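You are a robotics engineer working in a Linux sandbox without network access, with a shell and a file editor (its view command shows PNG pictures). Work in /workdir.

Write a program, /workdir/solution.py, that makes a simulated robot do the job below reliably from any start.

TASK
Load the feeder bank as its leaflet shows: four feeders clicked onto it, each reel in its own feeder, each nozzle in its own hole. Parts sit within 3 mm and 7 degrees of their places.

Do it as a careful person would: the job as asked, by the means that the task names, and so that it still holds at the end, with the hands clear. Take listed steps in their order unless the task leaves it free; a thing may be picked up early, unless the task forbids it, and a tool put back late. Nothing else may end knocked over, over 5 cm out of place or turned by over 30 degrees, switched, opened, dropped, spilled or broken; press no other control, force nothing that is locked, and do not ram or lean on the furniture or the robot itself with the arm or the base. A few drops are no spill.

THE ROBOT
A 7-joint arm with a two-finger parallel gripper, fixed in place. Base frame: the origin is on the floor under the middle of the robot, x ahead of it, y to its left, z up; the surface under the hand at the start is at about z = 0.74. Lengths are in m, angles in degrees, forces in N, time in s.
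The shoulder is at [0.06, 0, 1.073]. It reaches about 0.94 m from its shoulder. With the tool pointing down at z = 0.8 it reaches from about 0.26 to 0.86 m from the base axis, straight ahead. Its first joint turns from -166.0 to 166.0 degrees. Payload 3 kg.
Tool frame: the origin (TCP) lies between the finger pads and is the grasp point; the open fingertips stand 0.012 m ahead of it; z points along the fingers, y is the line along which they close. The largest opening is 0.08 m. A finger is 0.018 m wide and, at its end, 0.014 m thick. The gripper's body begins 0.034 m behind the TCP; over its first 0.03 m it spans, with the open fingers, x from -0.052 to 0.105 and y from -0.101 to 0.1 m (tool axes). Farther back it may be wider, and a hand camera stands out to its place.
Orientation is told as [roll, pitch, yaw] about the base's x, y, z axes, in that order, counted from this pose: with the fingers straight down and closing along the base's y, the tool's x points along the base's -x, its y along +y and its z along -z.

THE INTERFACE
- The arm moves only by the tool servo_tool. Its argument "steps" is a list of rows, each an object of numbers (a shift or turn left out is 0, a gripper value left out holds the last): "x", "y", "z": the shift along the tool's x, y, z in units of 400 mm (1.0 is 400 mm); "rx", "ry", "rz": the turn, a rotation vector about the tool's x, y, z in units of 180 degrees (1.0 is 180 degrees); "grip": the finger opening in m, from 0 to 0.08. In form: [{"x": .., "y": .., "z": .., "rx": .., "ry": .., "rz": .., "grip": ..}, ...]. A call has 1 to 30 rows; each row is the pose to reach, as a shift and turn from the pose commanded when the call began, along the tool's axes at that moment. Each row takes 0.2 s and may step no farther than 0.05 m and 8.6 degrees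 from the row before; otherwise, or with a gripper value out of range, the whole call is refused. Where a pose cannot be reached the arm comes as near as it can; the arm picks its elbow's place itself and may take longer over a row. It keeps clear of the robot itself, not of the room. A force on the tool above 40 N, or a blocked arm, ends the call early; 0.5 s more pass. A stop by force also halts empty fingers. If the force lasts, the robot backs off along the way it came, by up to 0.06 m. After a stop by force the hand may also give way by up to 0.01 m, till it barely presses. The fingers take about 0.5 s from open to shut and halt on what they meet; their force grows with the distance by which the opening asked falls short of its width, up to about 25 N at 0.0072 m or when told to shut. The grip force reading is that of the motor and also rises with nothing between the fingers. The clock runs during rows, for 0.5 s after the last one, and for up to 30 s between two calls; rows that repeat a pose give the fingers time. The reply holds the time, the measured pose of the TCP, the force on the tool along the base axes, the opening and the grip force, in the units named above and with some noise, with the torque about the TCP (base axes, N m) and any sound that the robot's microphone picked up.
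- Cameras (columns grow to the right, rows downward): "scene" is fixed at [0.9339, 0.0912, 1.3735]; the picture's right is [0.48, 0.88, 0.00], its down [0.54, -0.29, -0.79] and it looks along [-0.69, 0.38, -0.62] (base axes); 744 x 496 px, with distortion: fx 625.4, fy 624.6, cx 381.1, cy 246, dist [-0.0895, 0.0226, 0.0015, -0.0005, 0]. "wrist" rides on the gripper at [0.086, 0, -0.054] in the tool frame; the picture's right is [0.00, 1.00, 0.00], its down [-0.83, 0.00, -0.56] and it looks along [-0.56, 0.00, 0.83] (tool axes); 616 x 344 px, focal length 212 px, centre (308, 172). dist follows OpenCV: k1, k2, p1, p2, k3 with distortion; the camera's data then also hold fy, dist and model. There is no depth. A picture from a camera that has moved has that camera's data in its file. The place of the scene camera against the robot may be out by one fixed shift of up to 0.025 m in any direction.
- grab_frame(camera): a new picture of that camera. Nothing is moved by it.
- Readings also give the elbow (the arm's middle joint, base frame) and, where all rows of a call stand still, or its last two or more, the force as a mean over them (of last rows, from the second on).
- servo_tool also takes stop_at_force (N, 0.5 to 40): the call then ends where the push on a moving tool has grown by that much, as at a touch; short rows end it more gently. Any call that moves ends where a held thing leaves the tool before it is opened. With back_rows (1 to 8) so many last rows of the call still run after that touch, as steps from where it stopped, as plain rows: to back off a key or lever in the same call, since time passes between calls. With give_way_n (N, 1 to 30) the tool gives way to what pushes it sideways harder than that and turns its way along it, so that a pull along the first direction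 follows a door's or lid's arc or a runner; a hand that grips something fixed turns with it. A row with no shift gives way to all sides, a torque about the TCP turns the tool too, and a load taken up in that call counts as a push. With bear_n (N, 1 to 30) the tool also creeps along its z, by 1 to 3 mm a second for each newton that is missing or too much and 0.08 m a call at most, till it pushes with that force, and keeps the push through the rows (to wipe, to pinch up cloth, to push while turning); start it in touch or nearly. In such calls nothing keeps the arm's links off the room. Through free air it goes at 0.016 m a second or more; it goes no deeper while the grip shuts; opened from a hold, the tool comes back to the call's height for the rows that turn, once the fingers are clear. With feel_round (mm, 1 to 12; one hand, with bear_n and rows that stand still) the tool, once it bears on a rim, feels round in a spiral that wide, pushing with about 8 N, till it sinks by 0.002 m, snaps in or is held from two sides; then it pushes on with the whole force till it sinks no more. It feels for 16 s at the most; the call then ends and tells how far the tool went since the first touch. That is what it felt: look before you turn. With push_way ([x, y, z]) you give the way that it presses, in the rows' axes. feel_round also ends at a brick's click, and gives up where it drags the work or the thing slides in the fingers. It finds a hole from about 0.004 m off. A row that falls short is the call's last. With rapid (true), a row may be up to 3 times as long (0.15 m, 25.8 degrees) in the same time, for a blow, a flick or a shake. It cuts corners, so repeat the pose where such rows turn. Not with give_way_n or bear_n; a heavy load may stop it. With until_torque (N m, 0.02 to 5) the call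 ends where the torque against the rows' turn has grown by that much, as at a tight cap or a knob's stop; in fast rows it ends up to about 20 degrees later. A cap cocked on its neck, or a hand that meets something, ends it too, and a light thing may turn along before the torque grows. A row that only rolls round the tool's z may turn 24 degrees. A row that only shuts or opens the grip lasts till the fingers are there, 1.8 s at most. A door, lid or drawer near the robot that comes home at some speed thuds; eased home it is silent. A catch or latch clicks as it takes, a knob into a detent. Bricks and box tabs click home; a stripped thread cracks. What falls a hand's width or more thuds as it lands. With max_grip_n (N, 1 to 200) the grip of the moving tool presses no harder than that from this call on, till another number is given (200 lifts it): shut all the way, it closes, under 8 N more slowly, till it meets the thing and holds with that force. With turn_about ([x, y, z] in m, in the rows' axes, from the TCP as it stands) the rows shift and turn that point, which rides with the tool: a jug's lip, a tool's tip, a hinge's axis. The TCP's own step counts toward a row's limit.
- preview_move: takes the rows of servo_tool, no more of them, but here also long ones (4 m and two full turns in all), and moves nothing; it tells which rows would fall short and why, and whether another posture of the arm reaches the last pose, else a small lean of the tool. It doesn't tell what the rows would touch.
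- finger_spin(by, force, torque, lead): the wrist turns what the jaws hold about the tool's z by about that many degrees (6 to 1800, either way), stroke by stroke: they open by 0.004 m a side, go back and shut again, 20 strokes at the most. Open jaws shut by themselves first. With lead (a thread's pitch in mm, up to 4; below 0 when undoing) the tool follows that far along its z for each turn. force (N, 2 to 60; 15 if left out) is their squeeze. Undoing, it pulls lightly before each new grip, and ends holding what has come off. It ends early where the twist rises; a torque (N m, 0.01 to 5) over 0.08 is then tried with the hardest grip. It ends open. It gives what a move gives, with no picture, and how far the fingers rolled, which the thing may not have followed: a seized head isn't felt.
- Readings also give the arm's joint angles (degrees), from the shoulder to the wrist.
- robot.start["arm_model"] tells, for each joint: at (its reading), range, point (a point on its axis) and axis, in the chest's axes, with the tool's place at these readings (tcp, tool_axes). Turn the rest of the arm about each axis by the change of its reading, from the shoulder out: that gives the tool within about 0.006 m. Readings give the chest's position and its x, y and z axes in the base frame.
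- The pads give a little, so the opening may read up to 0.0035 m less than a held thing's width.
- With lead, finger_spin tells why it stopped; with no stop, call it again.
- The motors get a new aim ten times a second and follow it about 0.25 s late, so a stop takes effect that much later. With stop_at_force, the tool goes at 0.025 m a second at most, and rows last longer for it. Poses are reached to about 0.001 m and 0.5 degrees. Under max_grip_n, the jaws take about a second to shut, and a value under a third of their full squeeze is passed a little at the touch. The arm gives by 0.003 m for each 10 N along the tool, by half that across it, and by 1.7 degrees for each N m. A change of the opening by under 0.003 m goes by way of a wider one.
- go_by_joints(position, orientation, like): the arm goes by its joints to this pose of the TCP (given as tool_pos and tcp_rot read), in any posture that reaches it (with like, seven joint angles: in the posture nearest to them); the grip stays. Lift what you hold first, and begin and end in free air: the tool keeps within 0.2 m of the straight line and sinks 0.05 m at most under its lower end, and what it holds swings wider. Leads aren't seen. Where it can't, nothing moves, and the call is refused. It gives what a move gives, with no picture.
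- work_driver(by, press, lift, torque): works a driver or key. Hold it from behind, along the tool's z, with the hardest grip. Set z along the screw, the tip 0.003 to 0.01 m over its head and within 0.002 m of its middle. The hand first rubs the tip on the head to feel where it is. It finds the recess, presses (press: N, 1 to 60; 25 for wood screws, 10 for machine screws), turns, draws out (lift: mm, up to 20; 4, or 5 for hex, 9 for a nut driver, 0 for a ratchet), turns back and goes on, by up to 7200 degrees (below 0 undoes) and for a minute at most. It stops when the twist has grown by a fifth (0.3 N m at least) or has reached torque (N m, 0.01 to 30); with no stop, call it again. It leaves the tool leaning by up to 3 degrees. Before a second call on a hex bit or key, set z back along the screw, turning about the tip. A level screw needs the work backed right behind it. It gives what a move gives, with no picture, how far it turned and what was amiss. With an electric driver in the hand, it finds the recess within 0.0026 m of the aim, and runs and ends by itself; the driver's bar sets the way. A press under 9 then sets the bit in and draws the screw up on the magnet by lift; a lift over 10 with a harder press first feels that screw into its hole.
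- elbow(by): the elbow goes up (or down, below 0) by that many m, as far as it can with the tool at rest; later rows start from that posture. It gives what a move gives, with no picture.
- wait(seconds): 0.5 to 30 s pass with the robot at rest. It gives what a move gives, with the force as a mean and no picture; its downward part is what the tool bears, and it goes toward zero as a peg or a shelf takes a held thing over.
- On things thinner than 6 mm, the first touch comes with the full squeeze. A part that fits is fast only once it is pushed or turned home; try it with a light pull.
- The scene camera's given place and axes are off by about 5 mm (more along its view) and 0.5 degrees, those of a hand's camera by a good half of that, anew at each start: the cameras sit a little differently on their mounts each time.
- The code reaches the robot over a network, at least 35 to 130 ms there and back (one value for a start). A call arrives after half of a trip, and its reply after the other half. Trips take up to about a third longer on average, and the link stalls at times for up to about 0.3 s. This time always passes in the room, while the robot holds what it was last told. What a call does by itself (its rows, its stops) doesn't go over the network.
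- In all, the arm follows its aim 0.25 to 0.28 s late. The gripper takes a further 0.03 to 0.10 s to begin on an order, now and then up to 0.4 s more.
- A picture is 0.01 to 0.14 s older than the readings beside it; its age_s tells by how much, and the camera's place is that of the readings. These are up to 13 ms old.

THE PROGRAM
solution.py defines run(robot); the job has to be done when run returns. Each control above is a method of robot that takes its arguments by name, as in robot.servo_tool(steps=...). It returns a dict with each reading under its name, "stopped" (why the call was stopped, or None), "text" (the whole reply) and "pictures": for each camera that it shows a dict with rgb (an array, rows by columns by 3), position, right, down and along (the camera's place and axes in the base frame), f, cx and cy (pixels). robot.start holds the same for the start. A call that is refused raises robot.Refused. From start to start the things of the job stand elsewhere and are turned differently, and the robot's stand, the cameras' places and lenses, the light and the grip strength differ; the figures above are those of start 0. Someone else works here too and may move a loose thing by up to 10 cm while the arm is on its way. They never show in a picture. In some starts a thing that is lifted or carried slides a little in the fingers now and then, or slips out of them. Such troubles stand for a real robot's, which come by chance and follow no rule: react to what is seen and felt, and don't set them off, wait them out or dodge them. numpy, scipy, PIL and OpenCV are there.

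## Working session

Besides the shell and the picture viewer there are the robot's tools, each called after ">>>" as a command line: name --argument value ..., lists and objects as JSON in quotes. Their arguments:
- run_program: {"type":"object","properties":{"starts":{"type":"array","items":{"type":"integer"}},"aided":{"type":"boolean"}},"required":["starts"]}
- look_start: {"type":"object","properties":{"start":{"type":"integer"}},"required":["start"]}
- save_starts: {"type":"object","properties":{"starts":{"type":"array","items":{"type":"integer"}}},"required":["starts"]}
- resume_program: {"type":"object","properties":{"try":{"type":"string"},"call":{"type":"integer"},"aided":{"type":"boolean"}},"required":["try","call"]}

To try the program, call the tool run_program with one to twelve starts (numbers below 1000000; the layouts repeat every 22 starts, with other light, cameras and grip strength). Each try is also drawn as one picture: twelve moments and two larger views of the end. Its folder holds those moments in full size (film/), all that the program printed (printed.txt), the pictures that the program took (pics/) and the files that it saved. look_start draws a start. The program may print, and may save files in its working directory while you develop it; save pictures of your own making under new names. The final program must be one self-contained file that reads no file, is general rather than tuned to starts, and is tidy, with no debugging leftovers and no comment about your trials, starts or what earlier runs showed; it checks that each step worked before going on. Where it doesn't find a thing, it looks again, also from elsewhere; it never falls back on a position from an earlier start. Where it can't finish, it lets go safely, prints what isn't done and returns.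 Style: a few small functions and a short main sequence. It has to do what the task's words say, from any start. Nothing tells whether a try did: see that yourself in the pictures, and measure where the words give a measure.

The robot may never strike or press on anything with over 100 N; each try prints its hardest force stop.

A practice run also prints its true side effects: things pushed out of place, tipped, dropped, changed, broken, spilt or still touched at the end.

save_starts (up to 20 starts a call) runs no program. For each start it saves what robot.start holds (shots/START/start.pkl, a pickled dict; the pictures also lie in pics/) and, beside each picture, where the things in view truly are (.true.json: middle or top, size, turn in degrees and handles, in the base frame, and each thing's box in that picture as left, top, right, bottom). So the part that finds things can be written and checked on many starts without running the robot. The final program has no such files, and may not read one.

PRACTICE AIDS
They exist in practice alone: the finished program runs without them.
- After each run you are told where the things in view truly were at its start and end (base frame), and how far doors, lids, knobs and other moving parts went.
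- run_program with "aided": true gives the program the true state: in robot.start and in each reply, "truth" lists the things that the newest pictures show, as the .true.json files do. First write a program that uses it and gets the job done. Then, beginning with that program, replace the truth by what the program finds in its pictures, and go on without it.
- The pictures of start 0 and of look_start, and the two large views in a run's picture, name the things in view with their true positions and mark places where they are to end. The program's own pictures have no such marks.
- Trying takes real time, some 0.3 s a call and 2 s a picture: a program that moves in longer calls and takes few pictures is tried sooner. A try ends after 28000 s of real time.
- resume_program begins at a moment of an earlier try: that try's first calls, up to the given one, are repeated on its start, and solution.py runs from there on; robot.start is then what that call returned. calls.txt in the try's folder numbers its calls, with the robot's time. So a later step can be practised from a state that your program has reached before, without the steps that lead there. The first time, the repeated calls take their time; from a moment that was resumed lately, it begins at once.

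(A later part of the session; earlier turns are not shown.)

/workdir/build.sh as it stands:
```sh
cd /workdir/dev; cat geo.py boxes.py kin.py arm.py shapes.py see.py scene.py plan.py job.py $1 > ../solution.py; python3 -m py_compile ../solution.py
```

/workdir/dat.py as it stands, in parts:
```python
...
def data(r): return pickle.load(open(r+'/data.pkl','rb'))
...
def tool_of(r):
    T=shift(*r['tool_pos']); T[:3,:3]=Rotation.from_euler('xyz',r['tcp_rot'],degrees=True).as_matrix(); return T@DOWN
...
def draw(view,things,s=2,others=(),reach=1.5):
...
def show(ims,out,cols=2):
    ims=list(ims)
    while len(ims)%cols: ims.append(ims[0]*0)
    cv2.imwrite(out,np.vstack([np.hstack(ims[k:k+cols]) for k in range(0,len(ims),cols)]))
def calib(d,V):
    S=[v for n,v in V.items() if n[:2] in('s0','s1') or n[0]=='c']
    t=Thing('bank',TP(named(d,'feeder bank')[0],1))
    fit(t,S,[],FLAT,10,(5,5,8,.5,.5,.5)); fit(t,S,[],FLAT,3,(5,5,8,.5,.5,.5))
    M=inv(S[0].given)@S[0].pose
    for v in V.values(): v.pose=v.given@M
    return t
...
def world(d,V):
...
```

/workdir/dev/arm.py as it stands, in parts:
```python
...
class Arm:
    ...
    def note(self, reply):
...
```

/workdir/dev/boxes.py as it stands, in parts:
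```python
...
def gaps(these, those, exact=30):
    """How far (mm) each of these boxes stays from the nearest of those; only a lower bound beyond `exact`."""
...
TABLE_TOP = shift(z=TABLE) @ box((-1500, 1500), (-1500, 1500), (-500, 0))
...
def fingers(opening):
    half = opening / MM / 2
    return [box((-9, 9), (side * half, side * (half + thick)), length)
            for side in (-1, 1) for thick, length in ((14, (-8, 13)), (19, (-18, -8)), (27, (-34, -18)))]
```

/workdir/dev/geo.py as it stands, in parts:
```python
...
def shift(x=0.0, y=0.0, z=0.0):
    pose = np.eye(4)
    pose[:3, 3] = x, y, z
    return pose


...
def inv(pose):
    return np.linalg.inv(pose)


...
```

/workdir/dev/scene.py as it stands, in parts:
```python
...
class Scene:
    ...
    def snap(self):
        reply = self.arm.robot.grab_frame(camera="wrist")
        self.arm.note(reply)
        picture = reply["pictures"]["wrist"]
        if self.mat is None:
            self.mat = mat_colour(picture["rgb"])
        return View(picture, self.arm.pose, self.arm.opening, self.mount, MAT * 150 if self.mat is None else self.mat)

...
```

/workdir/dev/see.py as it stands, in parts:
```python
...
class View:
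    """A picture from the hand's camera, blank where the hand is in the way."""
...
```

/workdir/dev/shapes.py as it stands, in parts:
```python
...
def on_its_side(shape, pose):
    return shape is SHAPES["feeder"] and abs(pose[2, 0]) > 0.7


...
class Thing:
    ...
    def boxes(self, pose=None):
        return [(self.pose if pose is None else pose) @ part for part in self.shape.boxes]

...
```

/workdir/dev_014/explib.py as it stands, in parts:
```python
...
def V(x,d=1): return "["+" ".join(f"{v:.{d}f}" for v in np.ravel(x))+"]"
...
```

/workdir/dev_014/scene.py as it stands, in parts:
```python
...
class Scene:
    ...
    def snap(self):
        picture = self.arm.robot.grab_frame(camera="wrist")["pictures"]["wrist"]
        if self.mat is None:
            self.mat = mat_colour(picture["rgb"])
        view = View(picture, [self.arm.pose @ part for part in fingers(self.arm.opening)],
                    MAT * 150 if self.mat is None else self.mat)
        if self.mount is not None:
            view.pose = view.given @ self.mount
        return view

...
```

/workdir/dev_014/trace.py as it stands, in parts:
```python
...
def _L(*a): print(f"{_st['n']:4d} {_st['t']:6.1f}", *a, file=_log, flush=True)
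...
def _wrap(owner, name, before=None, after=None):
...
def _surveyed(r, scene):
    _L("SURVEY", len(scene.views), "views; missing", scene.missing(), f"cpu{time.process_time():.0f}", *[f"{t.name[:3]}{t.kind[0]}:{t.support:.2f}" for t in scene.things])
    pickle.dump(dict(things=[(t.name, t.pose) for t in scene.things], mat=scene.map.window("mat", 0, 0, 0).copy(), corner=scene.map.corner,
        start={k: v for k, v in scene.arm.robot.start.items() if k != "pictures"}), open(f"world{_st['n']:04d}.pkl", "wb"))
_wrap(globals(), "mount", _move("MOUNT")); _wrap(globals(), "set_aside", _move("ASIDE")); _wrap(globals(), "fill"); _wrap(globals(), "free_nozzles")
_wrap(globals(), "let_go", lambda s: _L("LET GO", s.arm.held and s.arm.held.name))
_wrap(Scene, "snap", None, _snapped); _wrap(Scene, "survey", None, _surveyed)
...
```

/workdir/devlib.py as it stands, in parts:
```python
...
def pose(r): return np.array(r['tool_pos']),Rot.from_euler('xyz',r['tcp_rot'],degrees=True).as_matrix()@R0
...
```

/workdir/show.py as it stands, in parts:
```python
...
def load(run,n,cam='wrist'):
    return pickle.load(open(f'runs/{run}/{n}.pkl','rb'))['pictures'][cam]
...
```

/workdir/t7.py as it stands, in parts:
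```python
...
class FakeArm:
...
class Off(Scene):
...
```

```bash
cd /workdir; cat dat.py; echo ------; cat t7.py; echo ------; cat t9.py; echo -----; cat dev/explib.py; cat bexp.sh; cat devlib.py; ls runs v | head -100
```

```text
import pickle,glob,time,sys,numpy as np
for f in 'geo boxes kin arm shapes see scene plan job'.split(): exec(compile(open(f'/workdir/dev/{f}.py').read(),f,'exec'))
np.set_printoptions(precision=2,suppress=True,linewidth=200)
def runs(pat='008_*'): return sorted(glob.glob('/workdir/runs/'+pat),key=lambda r:int(r.split('start')[-1]))
def data(r): return pickle.load(open(r+'/data.pkl','rb'))
def TP(t,top=False): return shift(t['centre'][0],t['centre'][1],t['foot_top_z'][1] if top else t['centre'][2])@turn(z=t['yaw'])
def named(d,n): return [t for t in d['truth'] if t['name']==n]
def tool_of(r):
    T=shift(*r['tool_pos']); T[:3,:3]=Rotation.from_euler('xyz',r['tcp_rot'],degrees=True).as_matrix(); return T@DOWN
def views(d):
    mat=mat_colour(d['views'][1][1]['rgb']); V={}
    for n,p,r in d['views']:
        V[n]=View(p,[tool_of(r)@b for b in fingers(r['gripper_width'])],mat); V[n].rgb=p['rgb']
    return V
def draw(view,things,s=2,others=(),reach=1.5):
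    im=cv2.resize((255*(view.rgb[...,::-1]/255.)**.8).astype('u1'),None,fx=s,fy=s,interpolation=cv2.INTER_CUBIC)
    im[cv2.resize(np.isnan(view.images['light']).astype('u1'),None,fx=s,fy=s,interpolation=0)>0]//=2
    for t in things:
        r=edges(t,view,[b for o in list(things)+list(others) if o is not t for b in o.boxes()],reach*MM)
        for p,row in zip(view.project(r[:,:3]),r):
            ok=abs(row[6])<max(row[8],MM) and row[7]>.4
            cv2.circle(im,tuple((((p+.5)*s-.5)*16).astype(int).tolist()),14,(255,0,255) if ok else (0,255,255),-1,cv2.LINE_AA,4)
    return im
def show(ims,out,cols=2):
    ims=list(ims)
    while len(ims)%cols: ims.append(ims[0]*0)
    cv2.imwrite(out,np.vstack([np.hstack(ims[k:k+cols]) for k in range(0,len(ims),cols)]))
def calib(d,V):
    S=[v for n,v in V.items() if n[:2] in('s0','s1') or n[0]=='c']
    t=Thing('bank',TP(named(d,'feeder bank')[0],1))
    fit(t,S,[],FLAT,10,(5,5,8,.5,.5,.5)); fit(t,S,[],FLAT,3,(5,5,8,.5,.5,.5))
    M=inv(S[0].given)@S[0].pose
    for v in V.values(): v.pose=v.given@M
    return t
def truths(d):
    out=[]
    R=named(d,'mini reel'); R=sorted(R,key=lambda t:(inv(TP(R[0]))@TP(t))[0,3])
    for t,n in zip(R,('white','yellow','blue','red')): out.append((n+' reel',TP(t)))
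    for t in named(d,'placer nozzle'): out.append(('nozzle',TP(t)@shift(z=-.016)))
    for t in named(d,'tape feeder'): out.append(('feeder',TP(t)@shift(y=.001,z=-.019) if t['tilt']<20 else TP(t)))
    for n in('feeder stand','reel stand'): out+=[(n,TP(t,1)) for t in named(d,n)]
    for t in d['truth']:
        if 'leaflet' in t['name']: out.append(('leaflet',shift(*t['centre'][:2],.74)@turn(z=t['yaw'])@shift(y=-.0965)))
    return out
def err(T,t):
    c=[P for n,P in T if n in t.name and (n!='feeder' or t.name=='feeder')]
    if not c: return np.zeros(4)+999
    P=min(c,key=lambda P:np.linalg.norm((P-t.pose)[:3,3])); E=inv(P)@t.pose
    return np.r_[E[:3,3]*1000,(heading(E[:3,1])-90+90)%180-90]
def world(d,V):
    S=[v for n,v in V.items() if n[:2] in('s0','s1') or n[0]=='c']; bank=calib(d,V); T=truths(d); things=[bank]
    for n,P in T:
        if n=='nozzle':
            c=[Thing(k+' nozzle',P) for k in('green','orange')]; things.append(max(c,key=lambda t:fit(t,S,[])))
        elif n=='feeder' and P[2,2]>.9 and abs(P[2,3]-.753)>.0004 and P[2,3]<.7526:
            c=[Thing(n,shift(*P[:2,3],.74)@turn(z=heading(P[:3,0])+y+e)@SHAPES[n].rests[k]@shift(z=-.019)) for y in(0,180) for k,e in((1,-7),(2,7),(1,7),(2,-7))]
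            things.append(max(c,key=lambda t:fit(t,S,[],(20,20,2,5,5,15))))
        else: things.append(Thing(n,P))
    return things
def rest_of(things,t): return [b for x in things if x is not t for b in x.boxes()]
def snaps(run):
    S=pickle.load(open(f'/workdir/runs/{run}/snaps.pkl','rb'))
    return {s['n']:s for s in S}
def sview(s,mount=None):
    rgb=cv2.imdecode(s['jpg'],1); v=View(dict(s['pic'],rgb=rgb),[s['hand']@b for b in fingers(s['opening'])],s['mat']); v.rgb=rgb
    M=s['mount'] if mount is None else mount
    if M is not None: v.pose=v.given@M
    return v
def sthings(s): return [Thing(*t) for t in s['things']]
def wload(run,n): 
    w=pickle.load(open(f'/workdir/runs/{run}/world{n:04d}.pkl','rb')); w['things']=[Thing(*t) for t in w['things']]; return w
------
# offline survey on stored views
from dat import *
import dat
cv2.setNumThreads(1)
class FakeArm:
    def grip(s,o): pass
class Off(Scene):
    def look_from(s,poses,obst):
        s.n+=1
        if s.n==1: vs=[s.V[k] for k in s.V if k[:2] in('s0','s1')]
        elif s.n==2: vs=[s.V[k] for k in s.V if k[0]=='c']
        else: raise StopIteration_
        return iter(vs)
    def accept(s,name,poses,spread,stale,*a):
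        t0=time.time(); c=[Thing(name,p) for p in poses]; n0=len(s.things)
        seen=[]; f0=fit
        def f(t,*a,**k): r=f0(t,*a,**k); seen.append(t); return r
        dat.fit=f; super().accept(name,poses,spread,stale,*a); dat.fit=f0
        o=[]
        for t in sorted(seen,key=lambda t:-t.support)[:STOCK[name]+(2 if name=='feeder' else 1)]:
            e=err(s.T,t); o.append(('*' if t in s.things else '')+f'{t.support:.2f}'+(f'[{e[0]:.0f},{e[1]:.0f},{e[3]:.0f}]' if np.hypot(*e[:2])<30 else ''))
        if o and name[-4:]!='reel' and (name[-6:]!='nozzle' or len(poses)>1): s.log.append(f"{name[:8]} "+' '.join(o))
class StopIteration_(Exception): pass
def survey(r):
    d=data(r); s=Off(FakeArm()); s.V=views(d); s.n=0; s.T=truths(d); s.log=[]
    s.bank=Thing('bank',shift(.005,.004)@TP(named(d,'feeder bank')[0],1))
    c=[Thing('bank',s.bank.pose@turn(z=y)) for y in(0,180)]; s.bank=max(c,key=lambda t:fit(t,[s.V['s0_0']],[],(20,20,10,.5,.5,15)))
    s.bank=Thing('bank',level(s.bank.pose,SHAPES['bank'].rests[0]))
    t0=time.time()
    try: s.survey()
    except StopIteration_: pass
    print(r[-7:],'%.0fs'%(time.time()-t0),'MISSING' if s.missing() else '',s.missing(),'\n   ',' | '.join(s.log),flush=True)
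    mat=s.map.window('mat',0,0,0).copy()
    pickle.dump(dict(things=[(t.name,t.pose) for t in s.things],mat=mat,corner=s.map.corner,start={k:v for k,v in d['start'].items() if k!='pictures'}),open(f'/workdir/v/w{r[-2:]}.pkl','wb'))
if __name__=='__main__':
    for r in runs()[int(sys.argv[1])::2]:
        if len(sys.argv)<3 or r[-2:] in sys.argv[2:]: survey(r)
------
# kinematic dry run on stored worlds
from dat import *
import dat
class Fake:
    Refused=KeyError
    def __init__(s,start): s.start=start; s.T=tool_of(start); s.q=start['joint angles']; s.w=.08; s.n=0; s.heard=''; s.width=0; s.top=0
    def rep(s):
        s.n+=1; h,s.heard=s.heard,''
        return {'tool_pos':s.T[:3,3],'tcp_rot':Rotation.from_matrix((s.T@DOWN)[:3,:3]).as_euler('xyz',degrees=True),'gripper_width':s.w,'force':[0,0,0],'joint angles':s.q,'stopped':None,'text':h}
    def go_by_joints(s,position,orientation,like): s.T=tool_of({'tool_pos':position,'tcp_rot':orientation}); s.q=like; s.top=max(s.top,position[2]); return s.rep()
    def servo_tool(s,steps,**k):
        r=steps[-1]
        if 'grip' in r: s.w=r['grip'] or s.width
        if 'bear_n' in k: s.T=shift(z=-.013)@s.T; s.heard='heard: snap'
        elif 'stop_at_force' in k: s.T=shift(z=-.007)@s.T
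        else: s.T=s.T@shift(*[.4*r.get(a,0) for a in 'xyz'])
        return s.rep()
class M:
    CELL=Map.CELL
    def window(s,*a): return s.mat
class Off(Scene):
    def snap(s): return None
    def confirm(s,t,v,slack=0): return t.pose
dat.regard=lambda *a:None
def desc(m):
    g=m.grasp.pose; H=m.thing.pose@g; G=m.goal@g
    return f"{m.thing.name[:3]}{m.thing.kind[0]} c{m.cost:.1f} w{m.grasp.width*1000:.0f} g{np.round(g[:3,3]*1000).astype(int).tolist()} lean{np.degrees(np.arccos(min(1,-H[2,2]))):.0f}/{np.degrees(np.arccos(min(1,-G[2,2]))):.0f}".replace(', ',',')
def dry(f,verbose=False):
    w=pickle.load(open(f,'rb')); R=Fake(w['start']); s=Off(Arm(R)); s.things=[Thing(*t) for t in w['things']]; s.bank=s.named('bank')[0]
    s.map=M(); s.map.mat=w['mat']; s.map.corner=w['corner']; log=[]; t0=[time.time()]; T0=time.time()
    def wrap(f0,tag):
        def f(scene,m):
            R.width=m.grasp.width; dt=time.time()-t0[0]; R.top=0; d=desc(m)
            try: f0(scene,m)
            finally:
                if verbose or tag or m.cost>2.5 or dt>5: log.append(tag+d+f' {dt:.0f}s h{R.top:.2f}')
                t0[0]=time.time()
        return f
    dat.mount=wrap(mount,''); dat.set_aside=wrap(set_aside,'ASIDE ')
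    done=set()
    try:
        s.arm.travel(overhead(.6,heading(s.bank.middle())),[UNSEEN])
        free_nozzles(s,done)
        for i in range(10): fill(s,i,done); done.add(i)
    except Trouble as e: log.append(f'TROUBLE {e}')
    print(f[-6:-4],f'{time.time()-T0:.0f}s {R.n} calls',*log,sep='\n    ',flush=True)
if __name__=='__main__':
    for f in sorted(glob.glob('v/w??.pkl'))[int(sys.argv[1])::2]:
        if len(sys.argv)<3 or f[-6:-4] in sys.argv[2:]: dry(f,len(sys.argv)>2)
-----

import pickle
_log=open('log.txt','w')
def V(x,d=1): return "["+" ".join(f"{v:.{d}f}" for v in np.ravel(x))+"]"
class Spy:
    def __init__(s,r): s.r,s.Refused=r,r.Refused; s.start={**STATE['start'],**r.start}; s.n=0; s.ref=np.eye(4); s.heard=[]; s.last=r.start
    def __getattr__(s,name):
        def call(**k):
            g=getattr(s.r,name)(**k); s.n+=1
            if name!='grab_frame': s.last=g; s.heard+=re.findall('heard: (.*)',g['text'])
            else: s.truth=g.get('truth',[]); s.pic=g['pictures']['wrist']
            return g
        return call
def setup(robot):
    spy=Spy(robot); arm=Arm(spy); sc=Scene(arm)
    sc.things=[Thing(n,np.array(P)) for n,P in STATE['things']]; sc.bank=sc.named('bank')[0]; sc.mount=np.array(STATE['mount']); sc.mat=np.array(STATE['mat'])
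    def L(tag):
        g=spy.last; R=spy.ref[:3,:3]; E=inv(spy.ref)@arm.pose
        print(f"{spy.n:3d} {tag:10s} t{g['t']:.1f} p{V(E[:3,3]*1000)} r{V(rotvec(E@inv(spy.rot)))} F{V(arm.force@R)} M{V(np.array(g['wrist_torque'])@R,2)} w{g['gripper_width']*1000:.1f}",spy.heard or '',(g['stopped'] or '')[:60],file=_log,flush=True); spy.heard=[]
    def T(name,P):
        spy.grab_frame(camera='wrist'); ts=[t for t in spy.truth if t['name']==name]
        if ts: t=min(ts,key=lambda t:np.linalg.norm(t['centre']-P[:3,3])); print('      truth',t['centre'],t['yaw'],t['tilt'],t['foot_top_z'],file=_log,flush=True)
    return spy,arm,sc,L,T
cd /workdir; python3 mkstate.py $1 $2 > dev/state.py; cd dev; cat geo.py boxes.py kin.py arm.py shapes.py see.py scene.py plan.py job.py state.py explib.py $3 > ../solution.py; python3 -m py_compile ../solution.py
import numpy as np, time, pickle
from scipy.spatial.transform import Rotation as Rot
R0=np.diag([-1.,1,-1])
def rot(axis,deg):
    a=np.array(axis,float); return Rot.from_rotvec(a/np.linalg.norm(a)*np.radians(deg)).as_matrix()
def rz(d): return rot([0,0,1],d)
def pose(r): return np.array(r['tool_pos']),Rot.from_euler('xyz',r['tcp_rot'],degrees=True).as_matrix()@R0
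class Arm:
    def __init__(s,robot): s.robot=robot; s.r=robot.start; s.n=0; s.log=[]
    def rows(s,p,R,grip=None,step=.04,turn=8,hold=1):
        p0,Ra=pose(s.r); d=Ra.T@(np.array(p)-p0); w=Rot.from_matrix(Ra.T@R).as_rotvec(degrees=True)
        n=int(max(1,np.ceil(np.linalg.norm(d)/step),np.ceil(np.linalg.norm(w)/turn)))
        rows=[]
        for k in list(range(1,n+1))+[n]*hold:
            a=d*k/n/.4; b=w*k/n/180
            row=dict(zip(('x','y','z','rx','ry','rz'),map(float,[*a,*b])))
            if grip is not None: row['grip']=grip
            rows.append(row)
        return rows
    def go(s,p,R,grip=None,step=.04,turn=8,hold=1,**kw):
        while True:
            rows=s.rows(p,R,grip,step,turn,hold)
            t=time.time(); s.r=s.robot.servo_tool(steps=rows[:30],**kw)
            if len(rows)<=30 or s.r['stopped']: break
        q,Q=pose(s.r)
        print('go',np.round(p,4),'err',np.round((q-p)*1e3,1),np.round(Rot.from_matrix(Q@R.T).as_rotvec(degrees=True),2),'F',s.r['force'],'T',s.r['wrist_torque'],'w',s.r['gripper_width'],s.r['gripper_force'],s.r['stopped'],'t',s.r['t'],list(s.r.get('pictures',{})),round(time.time()-t,1), [l for l in s.r['text'].split('\n') if 'sound' in l.lower() or 'hear' in l.lower()])
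        return s.r
    def joints(s,p,R,**kw):
        e=Rot.from_matrix(R@R0.T).as_euler('xyz',degrees=True)
        s.r=s.robot.go_by_joints(position=[float(x) for x in p],orientation=[float(x) for x in e],**kw)
        q,Q=pose(s.r); print('joints',np.round(p,4),np.round((q-p)*1e3,1),s.r['joint angles'],s.r['stopped'])
        return s.r
    def shot(s,name,cam='wrist'):
        r=s.robot.grab_frame(camera=cam)
        pickle.dump(r,open(f'{name}.pkl','wb')); return r
CAM=np.array([.086,0,-.054]); ALONG=np.array([-.562,0,.8271])
def view(target,dist,yaw,pitch=0):
    "tool pose such that the camera looks at target; pitch 0 = tool down"
    R=rz(yaw)@rot([0,1,0],pitch)@R0
    c=np.array(target)-R@ALONG*dist
    return c-R@CAM,R
runs:
003_start1
004_start1
005_start1
006_start1
007_start0
007_start1
007_start10
007_start2
007_start3
007_start4
007_start5
007_start6
007_start7
007_start8
007_start9
008_start22
008_start23
008_start24
008_start27
008_start29
008_start30
008_start31
008_start33
008_start38
008_start40
008_start42
008_start43
009_start0
010_start0
011_start0
012_start0
013_start3
014_start21
014_start3
015_start3
016_start3
017_start3
018_start3

v:
a.png
b.png
c.png
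d.png
list.txt
sc0.png
sc12.png
sc16.png
sc4.png
sc8.png
w22.pkl
w23.pkl
w24.pkl
w27.pkl
w29.pkl
w30.pkl
w31.pkl
w33.pkl
w38.pkl
w40.pkl
w42.pkl
w43.pkl
```

```bash
cd /workdir; ls runs/004_start1 runs/008_start22 runs/014_start3 | head -60; cat dev/collect.py | head -70; python3 - <<'E'
import pickle,glob
for f in sorted(glob.glob('runs/00[3-6]*/*.pkl'))[:2]:
    r=pickle.load(open(f,'rb'))
    print(f,type(r),list(r)[:20] if isinstance(r,dict) else '')
    if isinstance(r,dict) and 'text' in r: print(r['text'])
E
```

```text
runs/004_start1:
b0.pkl
b1.pkl
b2.pkl
calls.txt
film
film.png
lie_top0.pkl
lie_top1.pkl
lie_top2.pkl
lie_top3.pkl
lie_top4.pkl
n0.pkl
n1.pkl
pics
printed.txt
r0.pkl
r1.pkl
solution.py
st0.pkl
st1.pkl
st2.pkl
st3.pkl

runs/008_start22:
calls.txt
data.pkl
film
film.png
log.txt
pics
printed.txt
solution.py

runs/014_start3:
calls.txt
film
film.png
log.txt
pics
printed.txt
snaps.pkl
solution.py
world0075.pkl
world0162.pkl
world0239.pkl
world0356.pkl
world0437.pkl
world0716.pkl
world0783.pkl
world0804.pkl
world0825.pkl
world0846.pkl
world0867.pkl
world0888.pkl
world0909.pkl

import pickle, time
def tool_of(r):
    T=shift(*r['tool_pos']); T[:3,:3]=Rotation.from_euler('xyz',r['tcp_rot'],degrees=True).as_matrix(); return T@DOWN
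CAM=np.array([.086,0,-.054])
def run(robot):
    ch=Chain(robot.start); out={'start':robot.start,'views':[],'truth':[]}
    log=open('log.txt','w'); cur=[tool_of(robot.start)]
    def add(ts):
        for t in ts:
            if not any(o['name']==t['name'] and np.allclose(o['centre'],t['centre'],atol=.003) for o in out['truth']): out['truth'].append(t)
    add(robot.start['truth'])
    def obst():
        o=[]
        for t in out['truth']:
            s=np.array(t['size'])*500; P=shift(*t['centre'])@turn(z=t['yaw'])
            if t['name']=='tape feeder' and t['tilt']>45: s=np.array([90,90,14])
            if 'leaflet' in t['name']:
                o.append(shift(*t['centre'][:2],.74)@turn(z=t['yaw'])@shift(y=-.0965)@turn(x=-22)@box((-215,215),(-5,100),(0,300)))
            else: o.append(P@box(*[(-v,v) for v in s]))
        return o
    def free(T): return gaps([T@b for b in HAND+fingers(.08)],obst()).min()>.015
    def jo(T):
        q=ch.solve(T)
        if q is None: return None
        try: r=robot.go_by_joints(position=T[:3,3].tolist(),orientation=Rotation.from_matrix((T@DOWN)[:3,:3]).as_euler('xyz',degrees=True).tolist(),like=q.tolist())
        except robot.Refused as e: print('refused',e,file=log); return None
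        cur[0]=T; return r
    def go(T,name):
        if ch.solve(T) is None or (T[2,3]<1.03 and not free(T)): print('no',name,file=log); return False
        if T[2,3]<1.0 or cur[0][2,3]<1.0:
            for X in (cur[0],T):
                if X[2,3]<.99: jo(shift(z=.99-X[2,3])@X)
        r=jo(T)
        if r is None: return False
        g=robot.grab_frame(camera='wrist'); out['views'].append((name,g['pictures']['wrist'],{k:v for k,v in r.items() if k not in('truth','pictures')})); add(g['truth'])
        print(name,r['joint angles'],r['t'],r['stopped'],file=log); return True
    def hover(p,yaw,z,pitch=0): return shift(p[0],p[1],z)@turn(z=yaw)@turn(y=pitch)@DOWN
    bank=[t for t in out['truth'] if t['name']=='feeder bank'][0]
    b=np.array(bank['centre']); az=heading(b)
    for r,offs,dy in((.52,(-25,0,25),0),(.74,(18,0,-18),180)):
        for o in offs:
            a=np.radians(az+o); go(hover([r*np.cos(a),r*np.sin(a)],az+o+dy,1.07),f's{dy}_{o}')
    b[2]=.762
    for k,(dy,p) in enumerate(((180,0),(90,30),(0,30))):
        R=turn(z=az+dy)@turn(y=p)@DOWN
        look=R[:3,:3]@np.array([-.34,0,.94])
        go(shift(*(b-look*.25-R[:3,:3]@CAM))@R,f'c{k}')
    for k,t in enumerate(list(out['truth'])):
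        c=np.array(t['centre']); az=heading(c)
        if t['name']=='tape feeder' and t['tilt']>45:
            for y in(0,180): go(hover(c,t['yaw']+90+y,.89),f'lie{k}_{y}')
        if t['name']=='feeder stand':
            for y in(0,180): go(hover(c,t['yaw']+90+y,.86),f'stand_{y}')
        if t['name']=='reel stand':
            for y in(0,180): go(hover(apply(shift(*c)@turn(z=t['yaw']),[0,.03,0]),t['yaw']+90+y,.91),f'reel_{y}')
        if t['name']=='placer nozzle':
            c=c*min(1,.8/np.hypot(*c[:2]))
            go(hover(c,az,.87),f'noz{k}') or go(hover(c,az,.92),f'noz{k}')
    pickle.dump(out,open('data.pkl','wb'))
runs/004_start1/b0.pkl <class 'dict'> ['stopped', 'text', 'taken', 'truth', 'pictures']
taken
runs/004_start1/b1.pkl <class 'dict'> ['stopped', 'text', 'taken', 'truth', 'pictures']
taken
```

```bash
cd /workdir; python3 - <<'E'
import re
s=open('dev/scene.py').read()
s=s.replace('''        reply = self.arm.robot.grab_frame(camera="wrist")
        self.arm.note(reply)
        picture = reply["pictures"]["wrist"]
''','''        picture = self.arm.robot.grab_frame(camera="wrist")["pictures"]["wrist"]
''')
open('dev/scene.py','w').write(s)
s=open('dat.py').read()
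s=s.replace('''        V[n]=View(p,[tool_of(r)@b for b in fingers(r['gripper_width'])],mat); V[n].rgb=p['rgb']''',
'''        V[n]=View(p,tool_of(r),r['gripper_width'],mount0(d['start']),mat); V[n].rgb=p['rgb']''')
s=s.replace('''def views(d):''','''def mount0(start):
    p=start['pictures']['wrist']; C=shift(*p['position']); C[:3,:3]=np.transpose([p[a] for a in('right','down','along')]); return inv(tool_of(start))@C
def views(d):''')
s=s.replace('''    M=inv(S[0].given)@S[0].pose
    for v in V.values(): v.pose=v.given@M''','''    M=inv(S[0].hand)@S[0].pose
    for v in V.values(): v.pose=v.hand@M''')
s=s.replace('''    rgb=cv2.imdecode(s['jpg'],1); v=View(dict(s['pic'],rgb=rgb),[s['hand']@b for b in fingers(s['opening'])],s['mat']); v.rgb=rgb
    M=s['mount'] if mount is None else mount
    if M is not None: v.pose=v.given@M
    return v''','''    rgb=cv2.imdecode(s['jpg'],1); v=View(dict(s['pic'],rgb=rgb),s['hand'],s['opening'],s['mount'] if mount is None else mount,s['mat']); v.rgb=rgb
    return v''')
open('dat.py','w').write(s)
s=open('t7.py').read()
s=s.replace('''class FakeArm:
    def grip(s,o): pass''','''class FakeArm:
    def __init__(s,start): s.robot=s; s.start=start; s.pose=tool_of(start)
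    def grip(s,o): pass''').replace("Off(FakeArm())","Off(FakeArm(d['start']))")
s=s.replace("start={k:v for k,v in d['start'].items() if k!='pictures'})","start={**d['start'],'pictures':{'wrist':{k:v for k,v in d['start']['pictures']['wrist'].items() if k!='rgb'}}})")
s=s.replace("if o and name[-4:]!='reel' and (name[-6:]!='nozzle' or len(poses)>1): s.log","if o: s.log")
open('t7.py','w').write(s)
s=open('dev/trace.py').read()
s=s.replace('''start={k: v for k, v in scene.arm.robot.start.items() if k != "pictures"})''','''start={**scene.arm.robot.start, "pictures": {"wrist": {k: v for k, v in scene.arm.robot.start["pictures"]["wrist"].items() if k != "rgb"}}})''')
s=s.replace('''_wrap(globals(), "let_go"''','''_wrap(globals(), "secure", lambda s, d: s.arm.clicks != min(4, len(d)) and _L("SECURE clicks", s.arm.clicks, "done", sorted(d)))
_wrap(globals(), "let_go"''')
open('dev/trace.py','w').write(s)
E
sh build.sh trace.py; export OMP_NUM_THREADS=1; (python3 t7.py 0 > /tmp/a0.txt 2>&1 &  python3 t7.py 1 > /tmp/a1.txt 2>&1; wait); cat /tmp/a0.txt /tmp/a1.txt
```

```text
start22 46s  [] 
    leaflet *0.62[0,4,0] 0.51 | bank *0.94 | feeder s *0.58[0,-0,0] 0.58[0,-0,0] | reel sta *0.62[0,0,-0] 0.62[0,0,-0] | feeder *0.51[1,-0,0] *0.50[1,0,0] *0.49[1,-0,0] *0.48[1,-1,-0] 0.34[1,0,-2] 0.33[1,0,-2] | white re *0.67[0,0,-1] 0.18 | blue ree *0.69[-1,0,-0] 0.19[17,1,8] | yellow r *0.74[0,1,-1] 0.46[11,1,-0] | red reel *0.71[-1,1,-0] 0.42[-12,1,-1] | green no 0.04 | green no *0.74[-0,0,6] 0.73[-0,0,6] | orange n 0.03 | orange n *0.87[-0,0,10] 0.86[-0,0,-80]
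start24 63s  [] 
    leaflet *0.63[1,3,0] 0.58 | bank *0.86 | feeder s *0.56[0,0,-0] 0.55[0,0,-0] | reel sta *0.58[0,-0,-0] 0.58[0,-0,-0] | feeder *0.47[1,-1,-1] *0.45[1,-1,-1] *0.41[2,-1,-1] 0.32[-0,-0,-2] 0.28[2,5,-2] 0.27[2,-1,1] | feeder *0.79[-19,4,-7] 0.46[-19,5,-8] 0.45 0.45[25,-0,-7] 0.40 0.40 | white re *0.60[-0,-0,-1] 0.15[24,-4,11] | blue ree *0.55[-0,-0,-1] 0.15[21,-2,10] | yellow r *0.69[-1,-0,-0] 0.11 | red reel *0.56[-1,1,-0] 0.39[-12,1,-1] | green no 0.05 | green no *0.66[-0,-0,71] 0.66[-0,-0,27] | orange n 0.05 | orange n *0.76[-0,-0,-16] 0.76[-0,-0,74]
start29 62s  [] 
    leaflet *0.63[0,0,0] 0.54 | bank *0.93 | feeder s *0.58[-1,0,0] 0.58[-1,0,0] | reel sta *0.62[0,0,-0] 0.62[0,0,-0] | feeder *0.56[1,-1,-0] *0.55[1,-1,-0] *0.51[1,-1,-0] 0.35[1,1,-3] 0.34[1,1,-2] 0.33[1,1,-2] | feeder *0.71[-19,4,-13] 0.70[-19,4,-13] 0.53[-18,6,-13] 0.45[-15,21,-13] 0.44 0.40 | white re *0.66[0,-1,-0] 0.18 | blue ree *0.50[-0,-0,-1] 0.35[11,-0,0] | yellow r *0.62[0,-0,-0] 0.16 | red reel *0.61[0,0,0] 0.36[-10,1,-0] | green no 0.06 | green no *0.80[-0,-0,81] 0.80[-0,-0,-54] | orange n 0.06 | orange n *0.86[0,0,-13] 0.86[0,0,-13]
start31 66s  [] 
    leaflet *0.61[0,4,0] 0.59 | bank *0.95 | feeder s *0.55[-1,-0,-0] 0.55[-1,-0,-0] | reel sta *0.65[0,-0,0] 0.65[0,-0,0] | feeder *0.53[0,-1,-0] *0.52[1,-1,-0] *0.51[-0,-1,0] 0.33[-0,-1,1] 0.32[-0,0,-3] 0.31[0,3,1] | feeder *0.70[-0,20,-89] 0.70[-0,20,-89] 0.52 0.47 0.38 0.36 | white re *0.58[-0,-0,1] 0.17 | blue ree *0.62[-1,0,-0] 0.29[12,-1,4] | yellow r *0.71[-0,-0,0] 0.35[12,0,4] | red reel *0.62[-0,1,-0] 0.40[-11,1,-0] | green no 0.04 | green no *0.84[-0,-1,16] 0.84[-0,-1,-74] | orange n 0.04 | orange n *0.84[0,-0,32] 0.84[0,-0,-57]
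start38 68s  [] 
    leaflet *0.64[2,3,1] 0.54 | bank *0.92 | feeder s *0.52[0,0,-0] 0.52[0,0,-0] | reel sta *0.58[1,0,0] 0.58[1,0,0] | feeder *0.49[1,-1,-1] *0.46[1,-1,-1] *0.42[1,-1,-1] 0.32[1,2,-3] 0.29[1,2,-1] 0.28[2,-0,-1] | feeder *0.80[-20,2,-6] 0.55[-20,4,-7] 0.55[-20,4,-7] 0.49[24,-1,-6] 0.49[24,-1,-6] 0.45 | white re *0.65[1,-1,0] 0.14[27,-6,11] | blue ree *0.64[-1,1,1] 0.18[-16,-3,9] | yellow r *0.73[-0,-0,0] 0.53[10,-0,-1] | red reel *0.65[-1,1,1] 0.42[-9,0,-2] | green no 0.04 | green no *0.78[-0,-0,78] 0.78[0,-0,-12] | orange n 0.05 | orange n *0.82[0,0,52] 0.82[0,0,52]
start42 75s  [] 
    leaflet *0.67[2,2,1] 0.42 | bank *0.97 | feeder s *0.60[-0,-0,-0] 0.60[-0,-0,-0] | reel sta *0.63[0,-0,0] 0.63[-0,-0,0] | feeder *0.52[1,-1,-1] *0.48[1,-1,-1] *0.46[1,-1,-1] 0.36[1,2,-3] 0.33[1,2,1] 0.30[1,1,-4] | feeder *0.74[9,17,63] 0.50[7,18,64] 0.50[7,18,64] 0.42 0.42 0.42 | white re *0.63[1,-1,0] 0.13 | blue ree *0.70[-0,-0,0] 0.17[-17,-2,9] | yellow r *0.77[0,0,0] 0.35[-10,0,-0] | red reel *0.72[-0,-0,1] 0.41[-11,-1,1] | green no 0.05 | green no *0.75[0,0,-40] 0.74[0,-0,50] | orange n 0.06 | orange n *0.83[0,-0,4] 0.83[0,-0,-42]
start23 62s  [] 
    leaflet *0.64[1,2,0] 0.61 | bank *0.93 | feeder s *0.59[-0,-0,0] 0.59[-0,-0,0] | reel sta *0.62[-0,0,0] 0.62[-0,0,0] | feeder *0.53[0,-1,-0] *0.49[0,-1,-0] 0.34[-0,-1,-1] 0.29[0,1,2] 0.14[25,3,4] 0.14[26,7,6] | feeder *0.81[-20,3,-7] *0.81[-20,2,-7] 0.51 0.51[-19,5,-7] 0.47[25,-1,-7] 0.47[29,-0,-1] | white re *0.71[0,0,-0] 0.19[21,-2,12] | blue ree *0.71[-0,0,-0] 0.06 | yellow r *0.73[-0,0,-0] 0.29[-12,0,2] | red reel *0.72[-1,1,0] 0.41[-12,1,-0] | green no 0.06 | green no *0.75[-0,-1,78] 0.75[-0,-1,78] | orange n 0.05 | orange n *0.88[0,-1,78] 0.88[0,-1,-13]
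start27 59s  [] 
    leaflet *0.65[2,1,1] 0.58 | bank *0.87 | feeder s *0.58[0,-0,0] 0.58[0,-0,0] | reel sta *0.57[0,0,1] 0.57[0,0,1] | feeder *0.47[1,-2,-0] *0.43[1,-1,-0] *0.43[1,-1,-0] 0.32[-0,0,2] 0.32[0,-0,2] 0.29[2,0,1] | feeder *0.66[11,17,53] 0.44 0.38 0.32 0.32 0.30 | white re *0.65[1,-1,-1] 0.13 | blue ree *0.63[0,-1,0] 0.23[-12,-0,1] | yellow r *0.66[1,-0,-1] 0.31[15,-1,4] | red reel *0.63[0,1,-0] 0.34[-11,1,0] | green no 0.03 | green no *0.78[-0,0,-74] 0.78[-0,0,-29] | orange n 0.04 | orange n *0.44[-2,-2,-4] 0.43[-2,-2,-4]
start30 70s  [] 
    leaflet *0.63[1,3,0] 0.35 | bank *0.95 | feeder s *0.60[-0,-0,0] 0.60[-0,-0,0] | reel sta *0.68[-0,-0,0] 0.68[-0,-0,0] | feeder *0.59[0,-1,-0] *0.55[0,-1,-0] *0.53[0,-1,-0] 0.36[-0,0,-1] 0.36[0,1,1] 0.35[1,0,-2] | feeder *0.72[-19,1,-4] 0.48 0.43 0.42 0.40 0.40[-23,-1,-2] | white re *0.64[0,-0,0] 0.12 | blue ree *0.68[0,1,0] 0.42[11,1,1] | yellow r *0.72[0,1,0] 0.50[10,1,0] | red reel *0.70[-0,0,0] 0.39[-11,1,-0] | green no 0.06 | green no *0.75[-0,-0,-73] 0.75[-0,-0,18] | orange n 0.06 | orange n *0.86[0,1,39] 0.86[0,1,39]
start33 66s  [] 
    leaflet *0.60[1,4,0] 0.48 | bank *0.96 | feeder s *0.60[0,-0,-0] 0.60[0,-0,-0] | reel sta *0.61[0,0,0] 0.60[0,0,0] | feeder *0.54[1,-1,-0] *0.51[1,-1,-0] *0.48[1,-1,-1] 0.35[1,2,1] 0.34[0,-0,-1] 0.31[1,1,-2] | feeder *0.78[-1,-19,85] 0.55[2,25,85] 0.52[0,25,85] 0.52[-3,-19,85] 0.47 0.45 | white re *0.72[1,-1,0] 0.18 | blue ree *0.69[-0,0,1] 0.27[14,-0,6] | yellow r *0.75[-0,0,-0] 0.51[10,0,-1] | red reel *0.65[-1,1,1] 0.13[-26,5,-15] | green no 0.04 | green no *0.77[0,-0,-44] 0.77[0,-0,45] | orange n 0.05 | orange n *0.87[-0,0,11] 0.87[-0,0,-34]
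start40 68s  [] 
    leaflet *0.76[1,2,-0] 0.54 | bank *0.85 | feeder s *0.55[-1,-0,0] 0.55[-1,-0,0] | reel sta *0.54[-0,0,0] 0.54[-0,0,0] | feeder *0.45[1,-1,-1] *0.41[0,-2,-0] *0.41[1,-1,-0] 0.29[1,2,-1] 0.28[1,3,-1] 0.26[1,1,-1] | feeder 0.67[20,-2,-6] *0.52 0.38 0.38 0.35 0.32 | white re *0.60[-1,0,1] 0.16 | blue ree *0.39[-2,1,1] 0.29[9,1,2] | yellow r *0.51[-1,1,1] 0.38[10,0,-0] | red reel *0.45[-2,2,1] 0.30[-12,0,0] | green no 0.04 | green no *0.70[-0,0,-4] 0.69[-0,0,85] | orange n 0.03 | orange n *0.75[1,1,-45] 0.75[1,1,45]
start43 63s  [] 
    leaflet *0.62[1,3,1] 0.58 | bank *0.91 | feeder s *0.55[-0,-0,0] 0.55[-0,-0,0] | reel sta *0.54[-0,-1,-0] 0.54[-0,-1,-0] | feeder *0.50[1,-1,-0] *0.46[1,-1,-0] *0.46[1,-1,-1] 0.32[-0,-0,1] 0.31[1,0,-3] 0.31[1,3,-1] | feeder *0.80[-20,2,-6] 0.79[-20,2,-6] 0.57[24,-3,-7] 0.50[24,-1,-6] 0.50[-19,4,-7] 0.50[-19,4,-7] | white re *0.69[0,-0,-1] 0.13 | blue ree *0.71[-0,-0,0] 0.19[-16,-2,8] | yellow r *0.77[0,-0,-0] 0.26[16,-1,5] | red reel *0.74[-1,-0,1] 0.39[-11,-1,0] | green no 0.05 | green no *0.66[0,-1,-75] 0.66[0,-1,15] | orange n 0.04 | orange n *0.82[0,-0,12] 0.82[0,-0,12]
```

```bash
cd /workdir; cat > t18.py <<'E'
from dat import *
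r='runs/008_start40'; d=data(r); V=views(d); b=calib(d,V)
w=pickle.load(open('v/w40.pkl','rb')); T=[Thing(*t) for t in w['things']]
for t in T: print(t.name,t.pose[:3,3]*1000,t.pose[2,:3])
for t in d['truth']: print(t['name'],t['centre'],t['yaw'],t['tilt'],t['size'])
W=world(d,V)
for t in W:
    if on_its_side(t.shape,t.pose):
        print(t.pose, t.support,[ (o.name,gaps(t.boxes()[:1],[o.boxes()[0]])[0].round(1)) for o in T],gaps(t.boxes()[:1],[TABLE_TOP]))
show([draw(V[k],T,1.5) for k in V if k[:2] in('s0','s1')],'v/a.png',2)
E
python3 t18.py
```

```text
leaflet [402.51 734.44 740.11] [ 0. -0.  1.]
bank [256.02 606.52 761.96] [0. 0. 1.]
feeder stand [181.43 773.18 752.94] [0. 0. 1.]
reel stand [435.02 508.57 762.99] [-0.  0.  1.]
feeder [218.15 736.33 753.04] [-0. -0.  1.]
feeder [193.88 760.38 752.9 ] [-0.  0.  1.]
feeder [170.2  784.15 752.99] [-0.  0.  1.]
feeder [430.57 168.97 815.27] [ 0.02 -1.    0.03]
white reel [420.35 566.79 793.08] [-0.  0.  1.]
blue reel [468.26 519.95 793.03] [-0.  0.  1.]
yellow reel [444.88 543.11 793.06] [-0.  0.  1.]
red reel [492.99 496.34 792.9 ] [-0.  0.  1.]
green nozzle [321.37 750.9  740.66] [0.02 0.   1.  ]
orange nozzle [576.71 446.11 740.31] [ 0.01 -0.01  1.  ]
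feeder bank [0.256, 0.606, 0.751] -43.0 0 [0.156, 0.19, 0.022]
mini reel [0.469, 0.518, 0.793] -45.0 1 [0.011, 0.1, 0.1]
mini reel [0.421, 0.566, 0.793] -45.0 1 [0.011, 0.1, 0.1]
mini reel [0.493, 0.494, 0.793] -45.0 1 [0.011, 0.1, 0.1]
mini reel [0.445, 0.542, 0.793] -45.0 1 [0.011, 0.1, 0.1]
placer nozzle [0.321, 0.751, 0.756] -176.0 0 [0.016, 0.016, 0.032]
placer nozzle [0.577, 0.445, 0.756] 45.0 0 [0.016, 0.016, 0.032]
tape feeder [0.055, 0.79, 0.749] -25.0 90 [0.018, 0.152, 0.054]
tape feeder [0.17, 0.785, 0.772] -45.0 0 [0.018, 0.152, 0.054]
tape feeder [0.194, 0.761, 0.772] -45.0 0 [0.018, 0.152, 0.054]
tape feeder [0.218, 0.737, 0.772] -45.0 0 [0.018, 0.152, 0.054]
reel stand [0.435, 0.508, 0.751] -45.0 0 [0.136, 0.186, 0.023]
thumb nut [0.699, 0.227, 0.83] -45.0 0 [0.026, 0.026, 0.015]
finger guard [0.725, 0.202, 0.818] -45.0 0 [0.088, 0.05, 0.01]
feeder stand [0.182, 0.773, 0.746] -45.0 0 [0.14, 0.17, 0.013]
feeder bank leaflet [0.469, 0.802, 0.873] -45.0 0 [0.42, 0.193, 0.265]
drive fan [0.725, 0.202, 0.805] -45.0 0 [0.088, 0.05, 0.015]
drive heat sink [0.725, 0.202, 0.786] -45.0 0 [0.088, 0.05, 0.024]
[[-0.02 -0.51 -0.86  0.07]
 [ 0.01 -0.86  0.5   0.78]
 [-1.   -0.    0.02  0.75]
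 [ 0.    0.    0.    1.  ]] 0.6672845743494179 [('leaflet', np.float64(143.8)), ('bank', np.float64(157.5)), ('feeder stand', np.float64(8.3)), ('reel stand', np.float64(210.7)), ('feeder', np.float64(47.8)), ('feeder', np.float64(86.2)), ('feeder', np.float64(54.0)), ('feeder', np.float64(538.4)), ('white reel', np.float64(299.0)), ('blue reel', np.float64(346.9)), ('yellow reel', np.float64(323.5)), ('red reel', np.float64(371.6)), ('green nozzle', np.float64(203.6)), ('orange nozzle', np.float64(459.3))] [-0.6]
```

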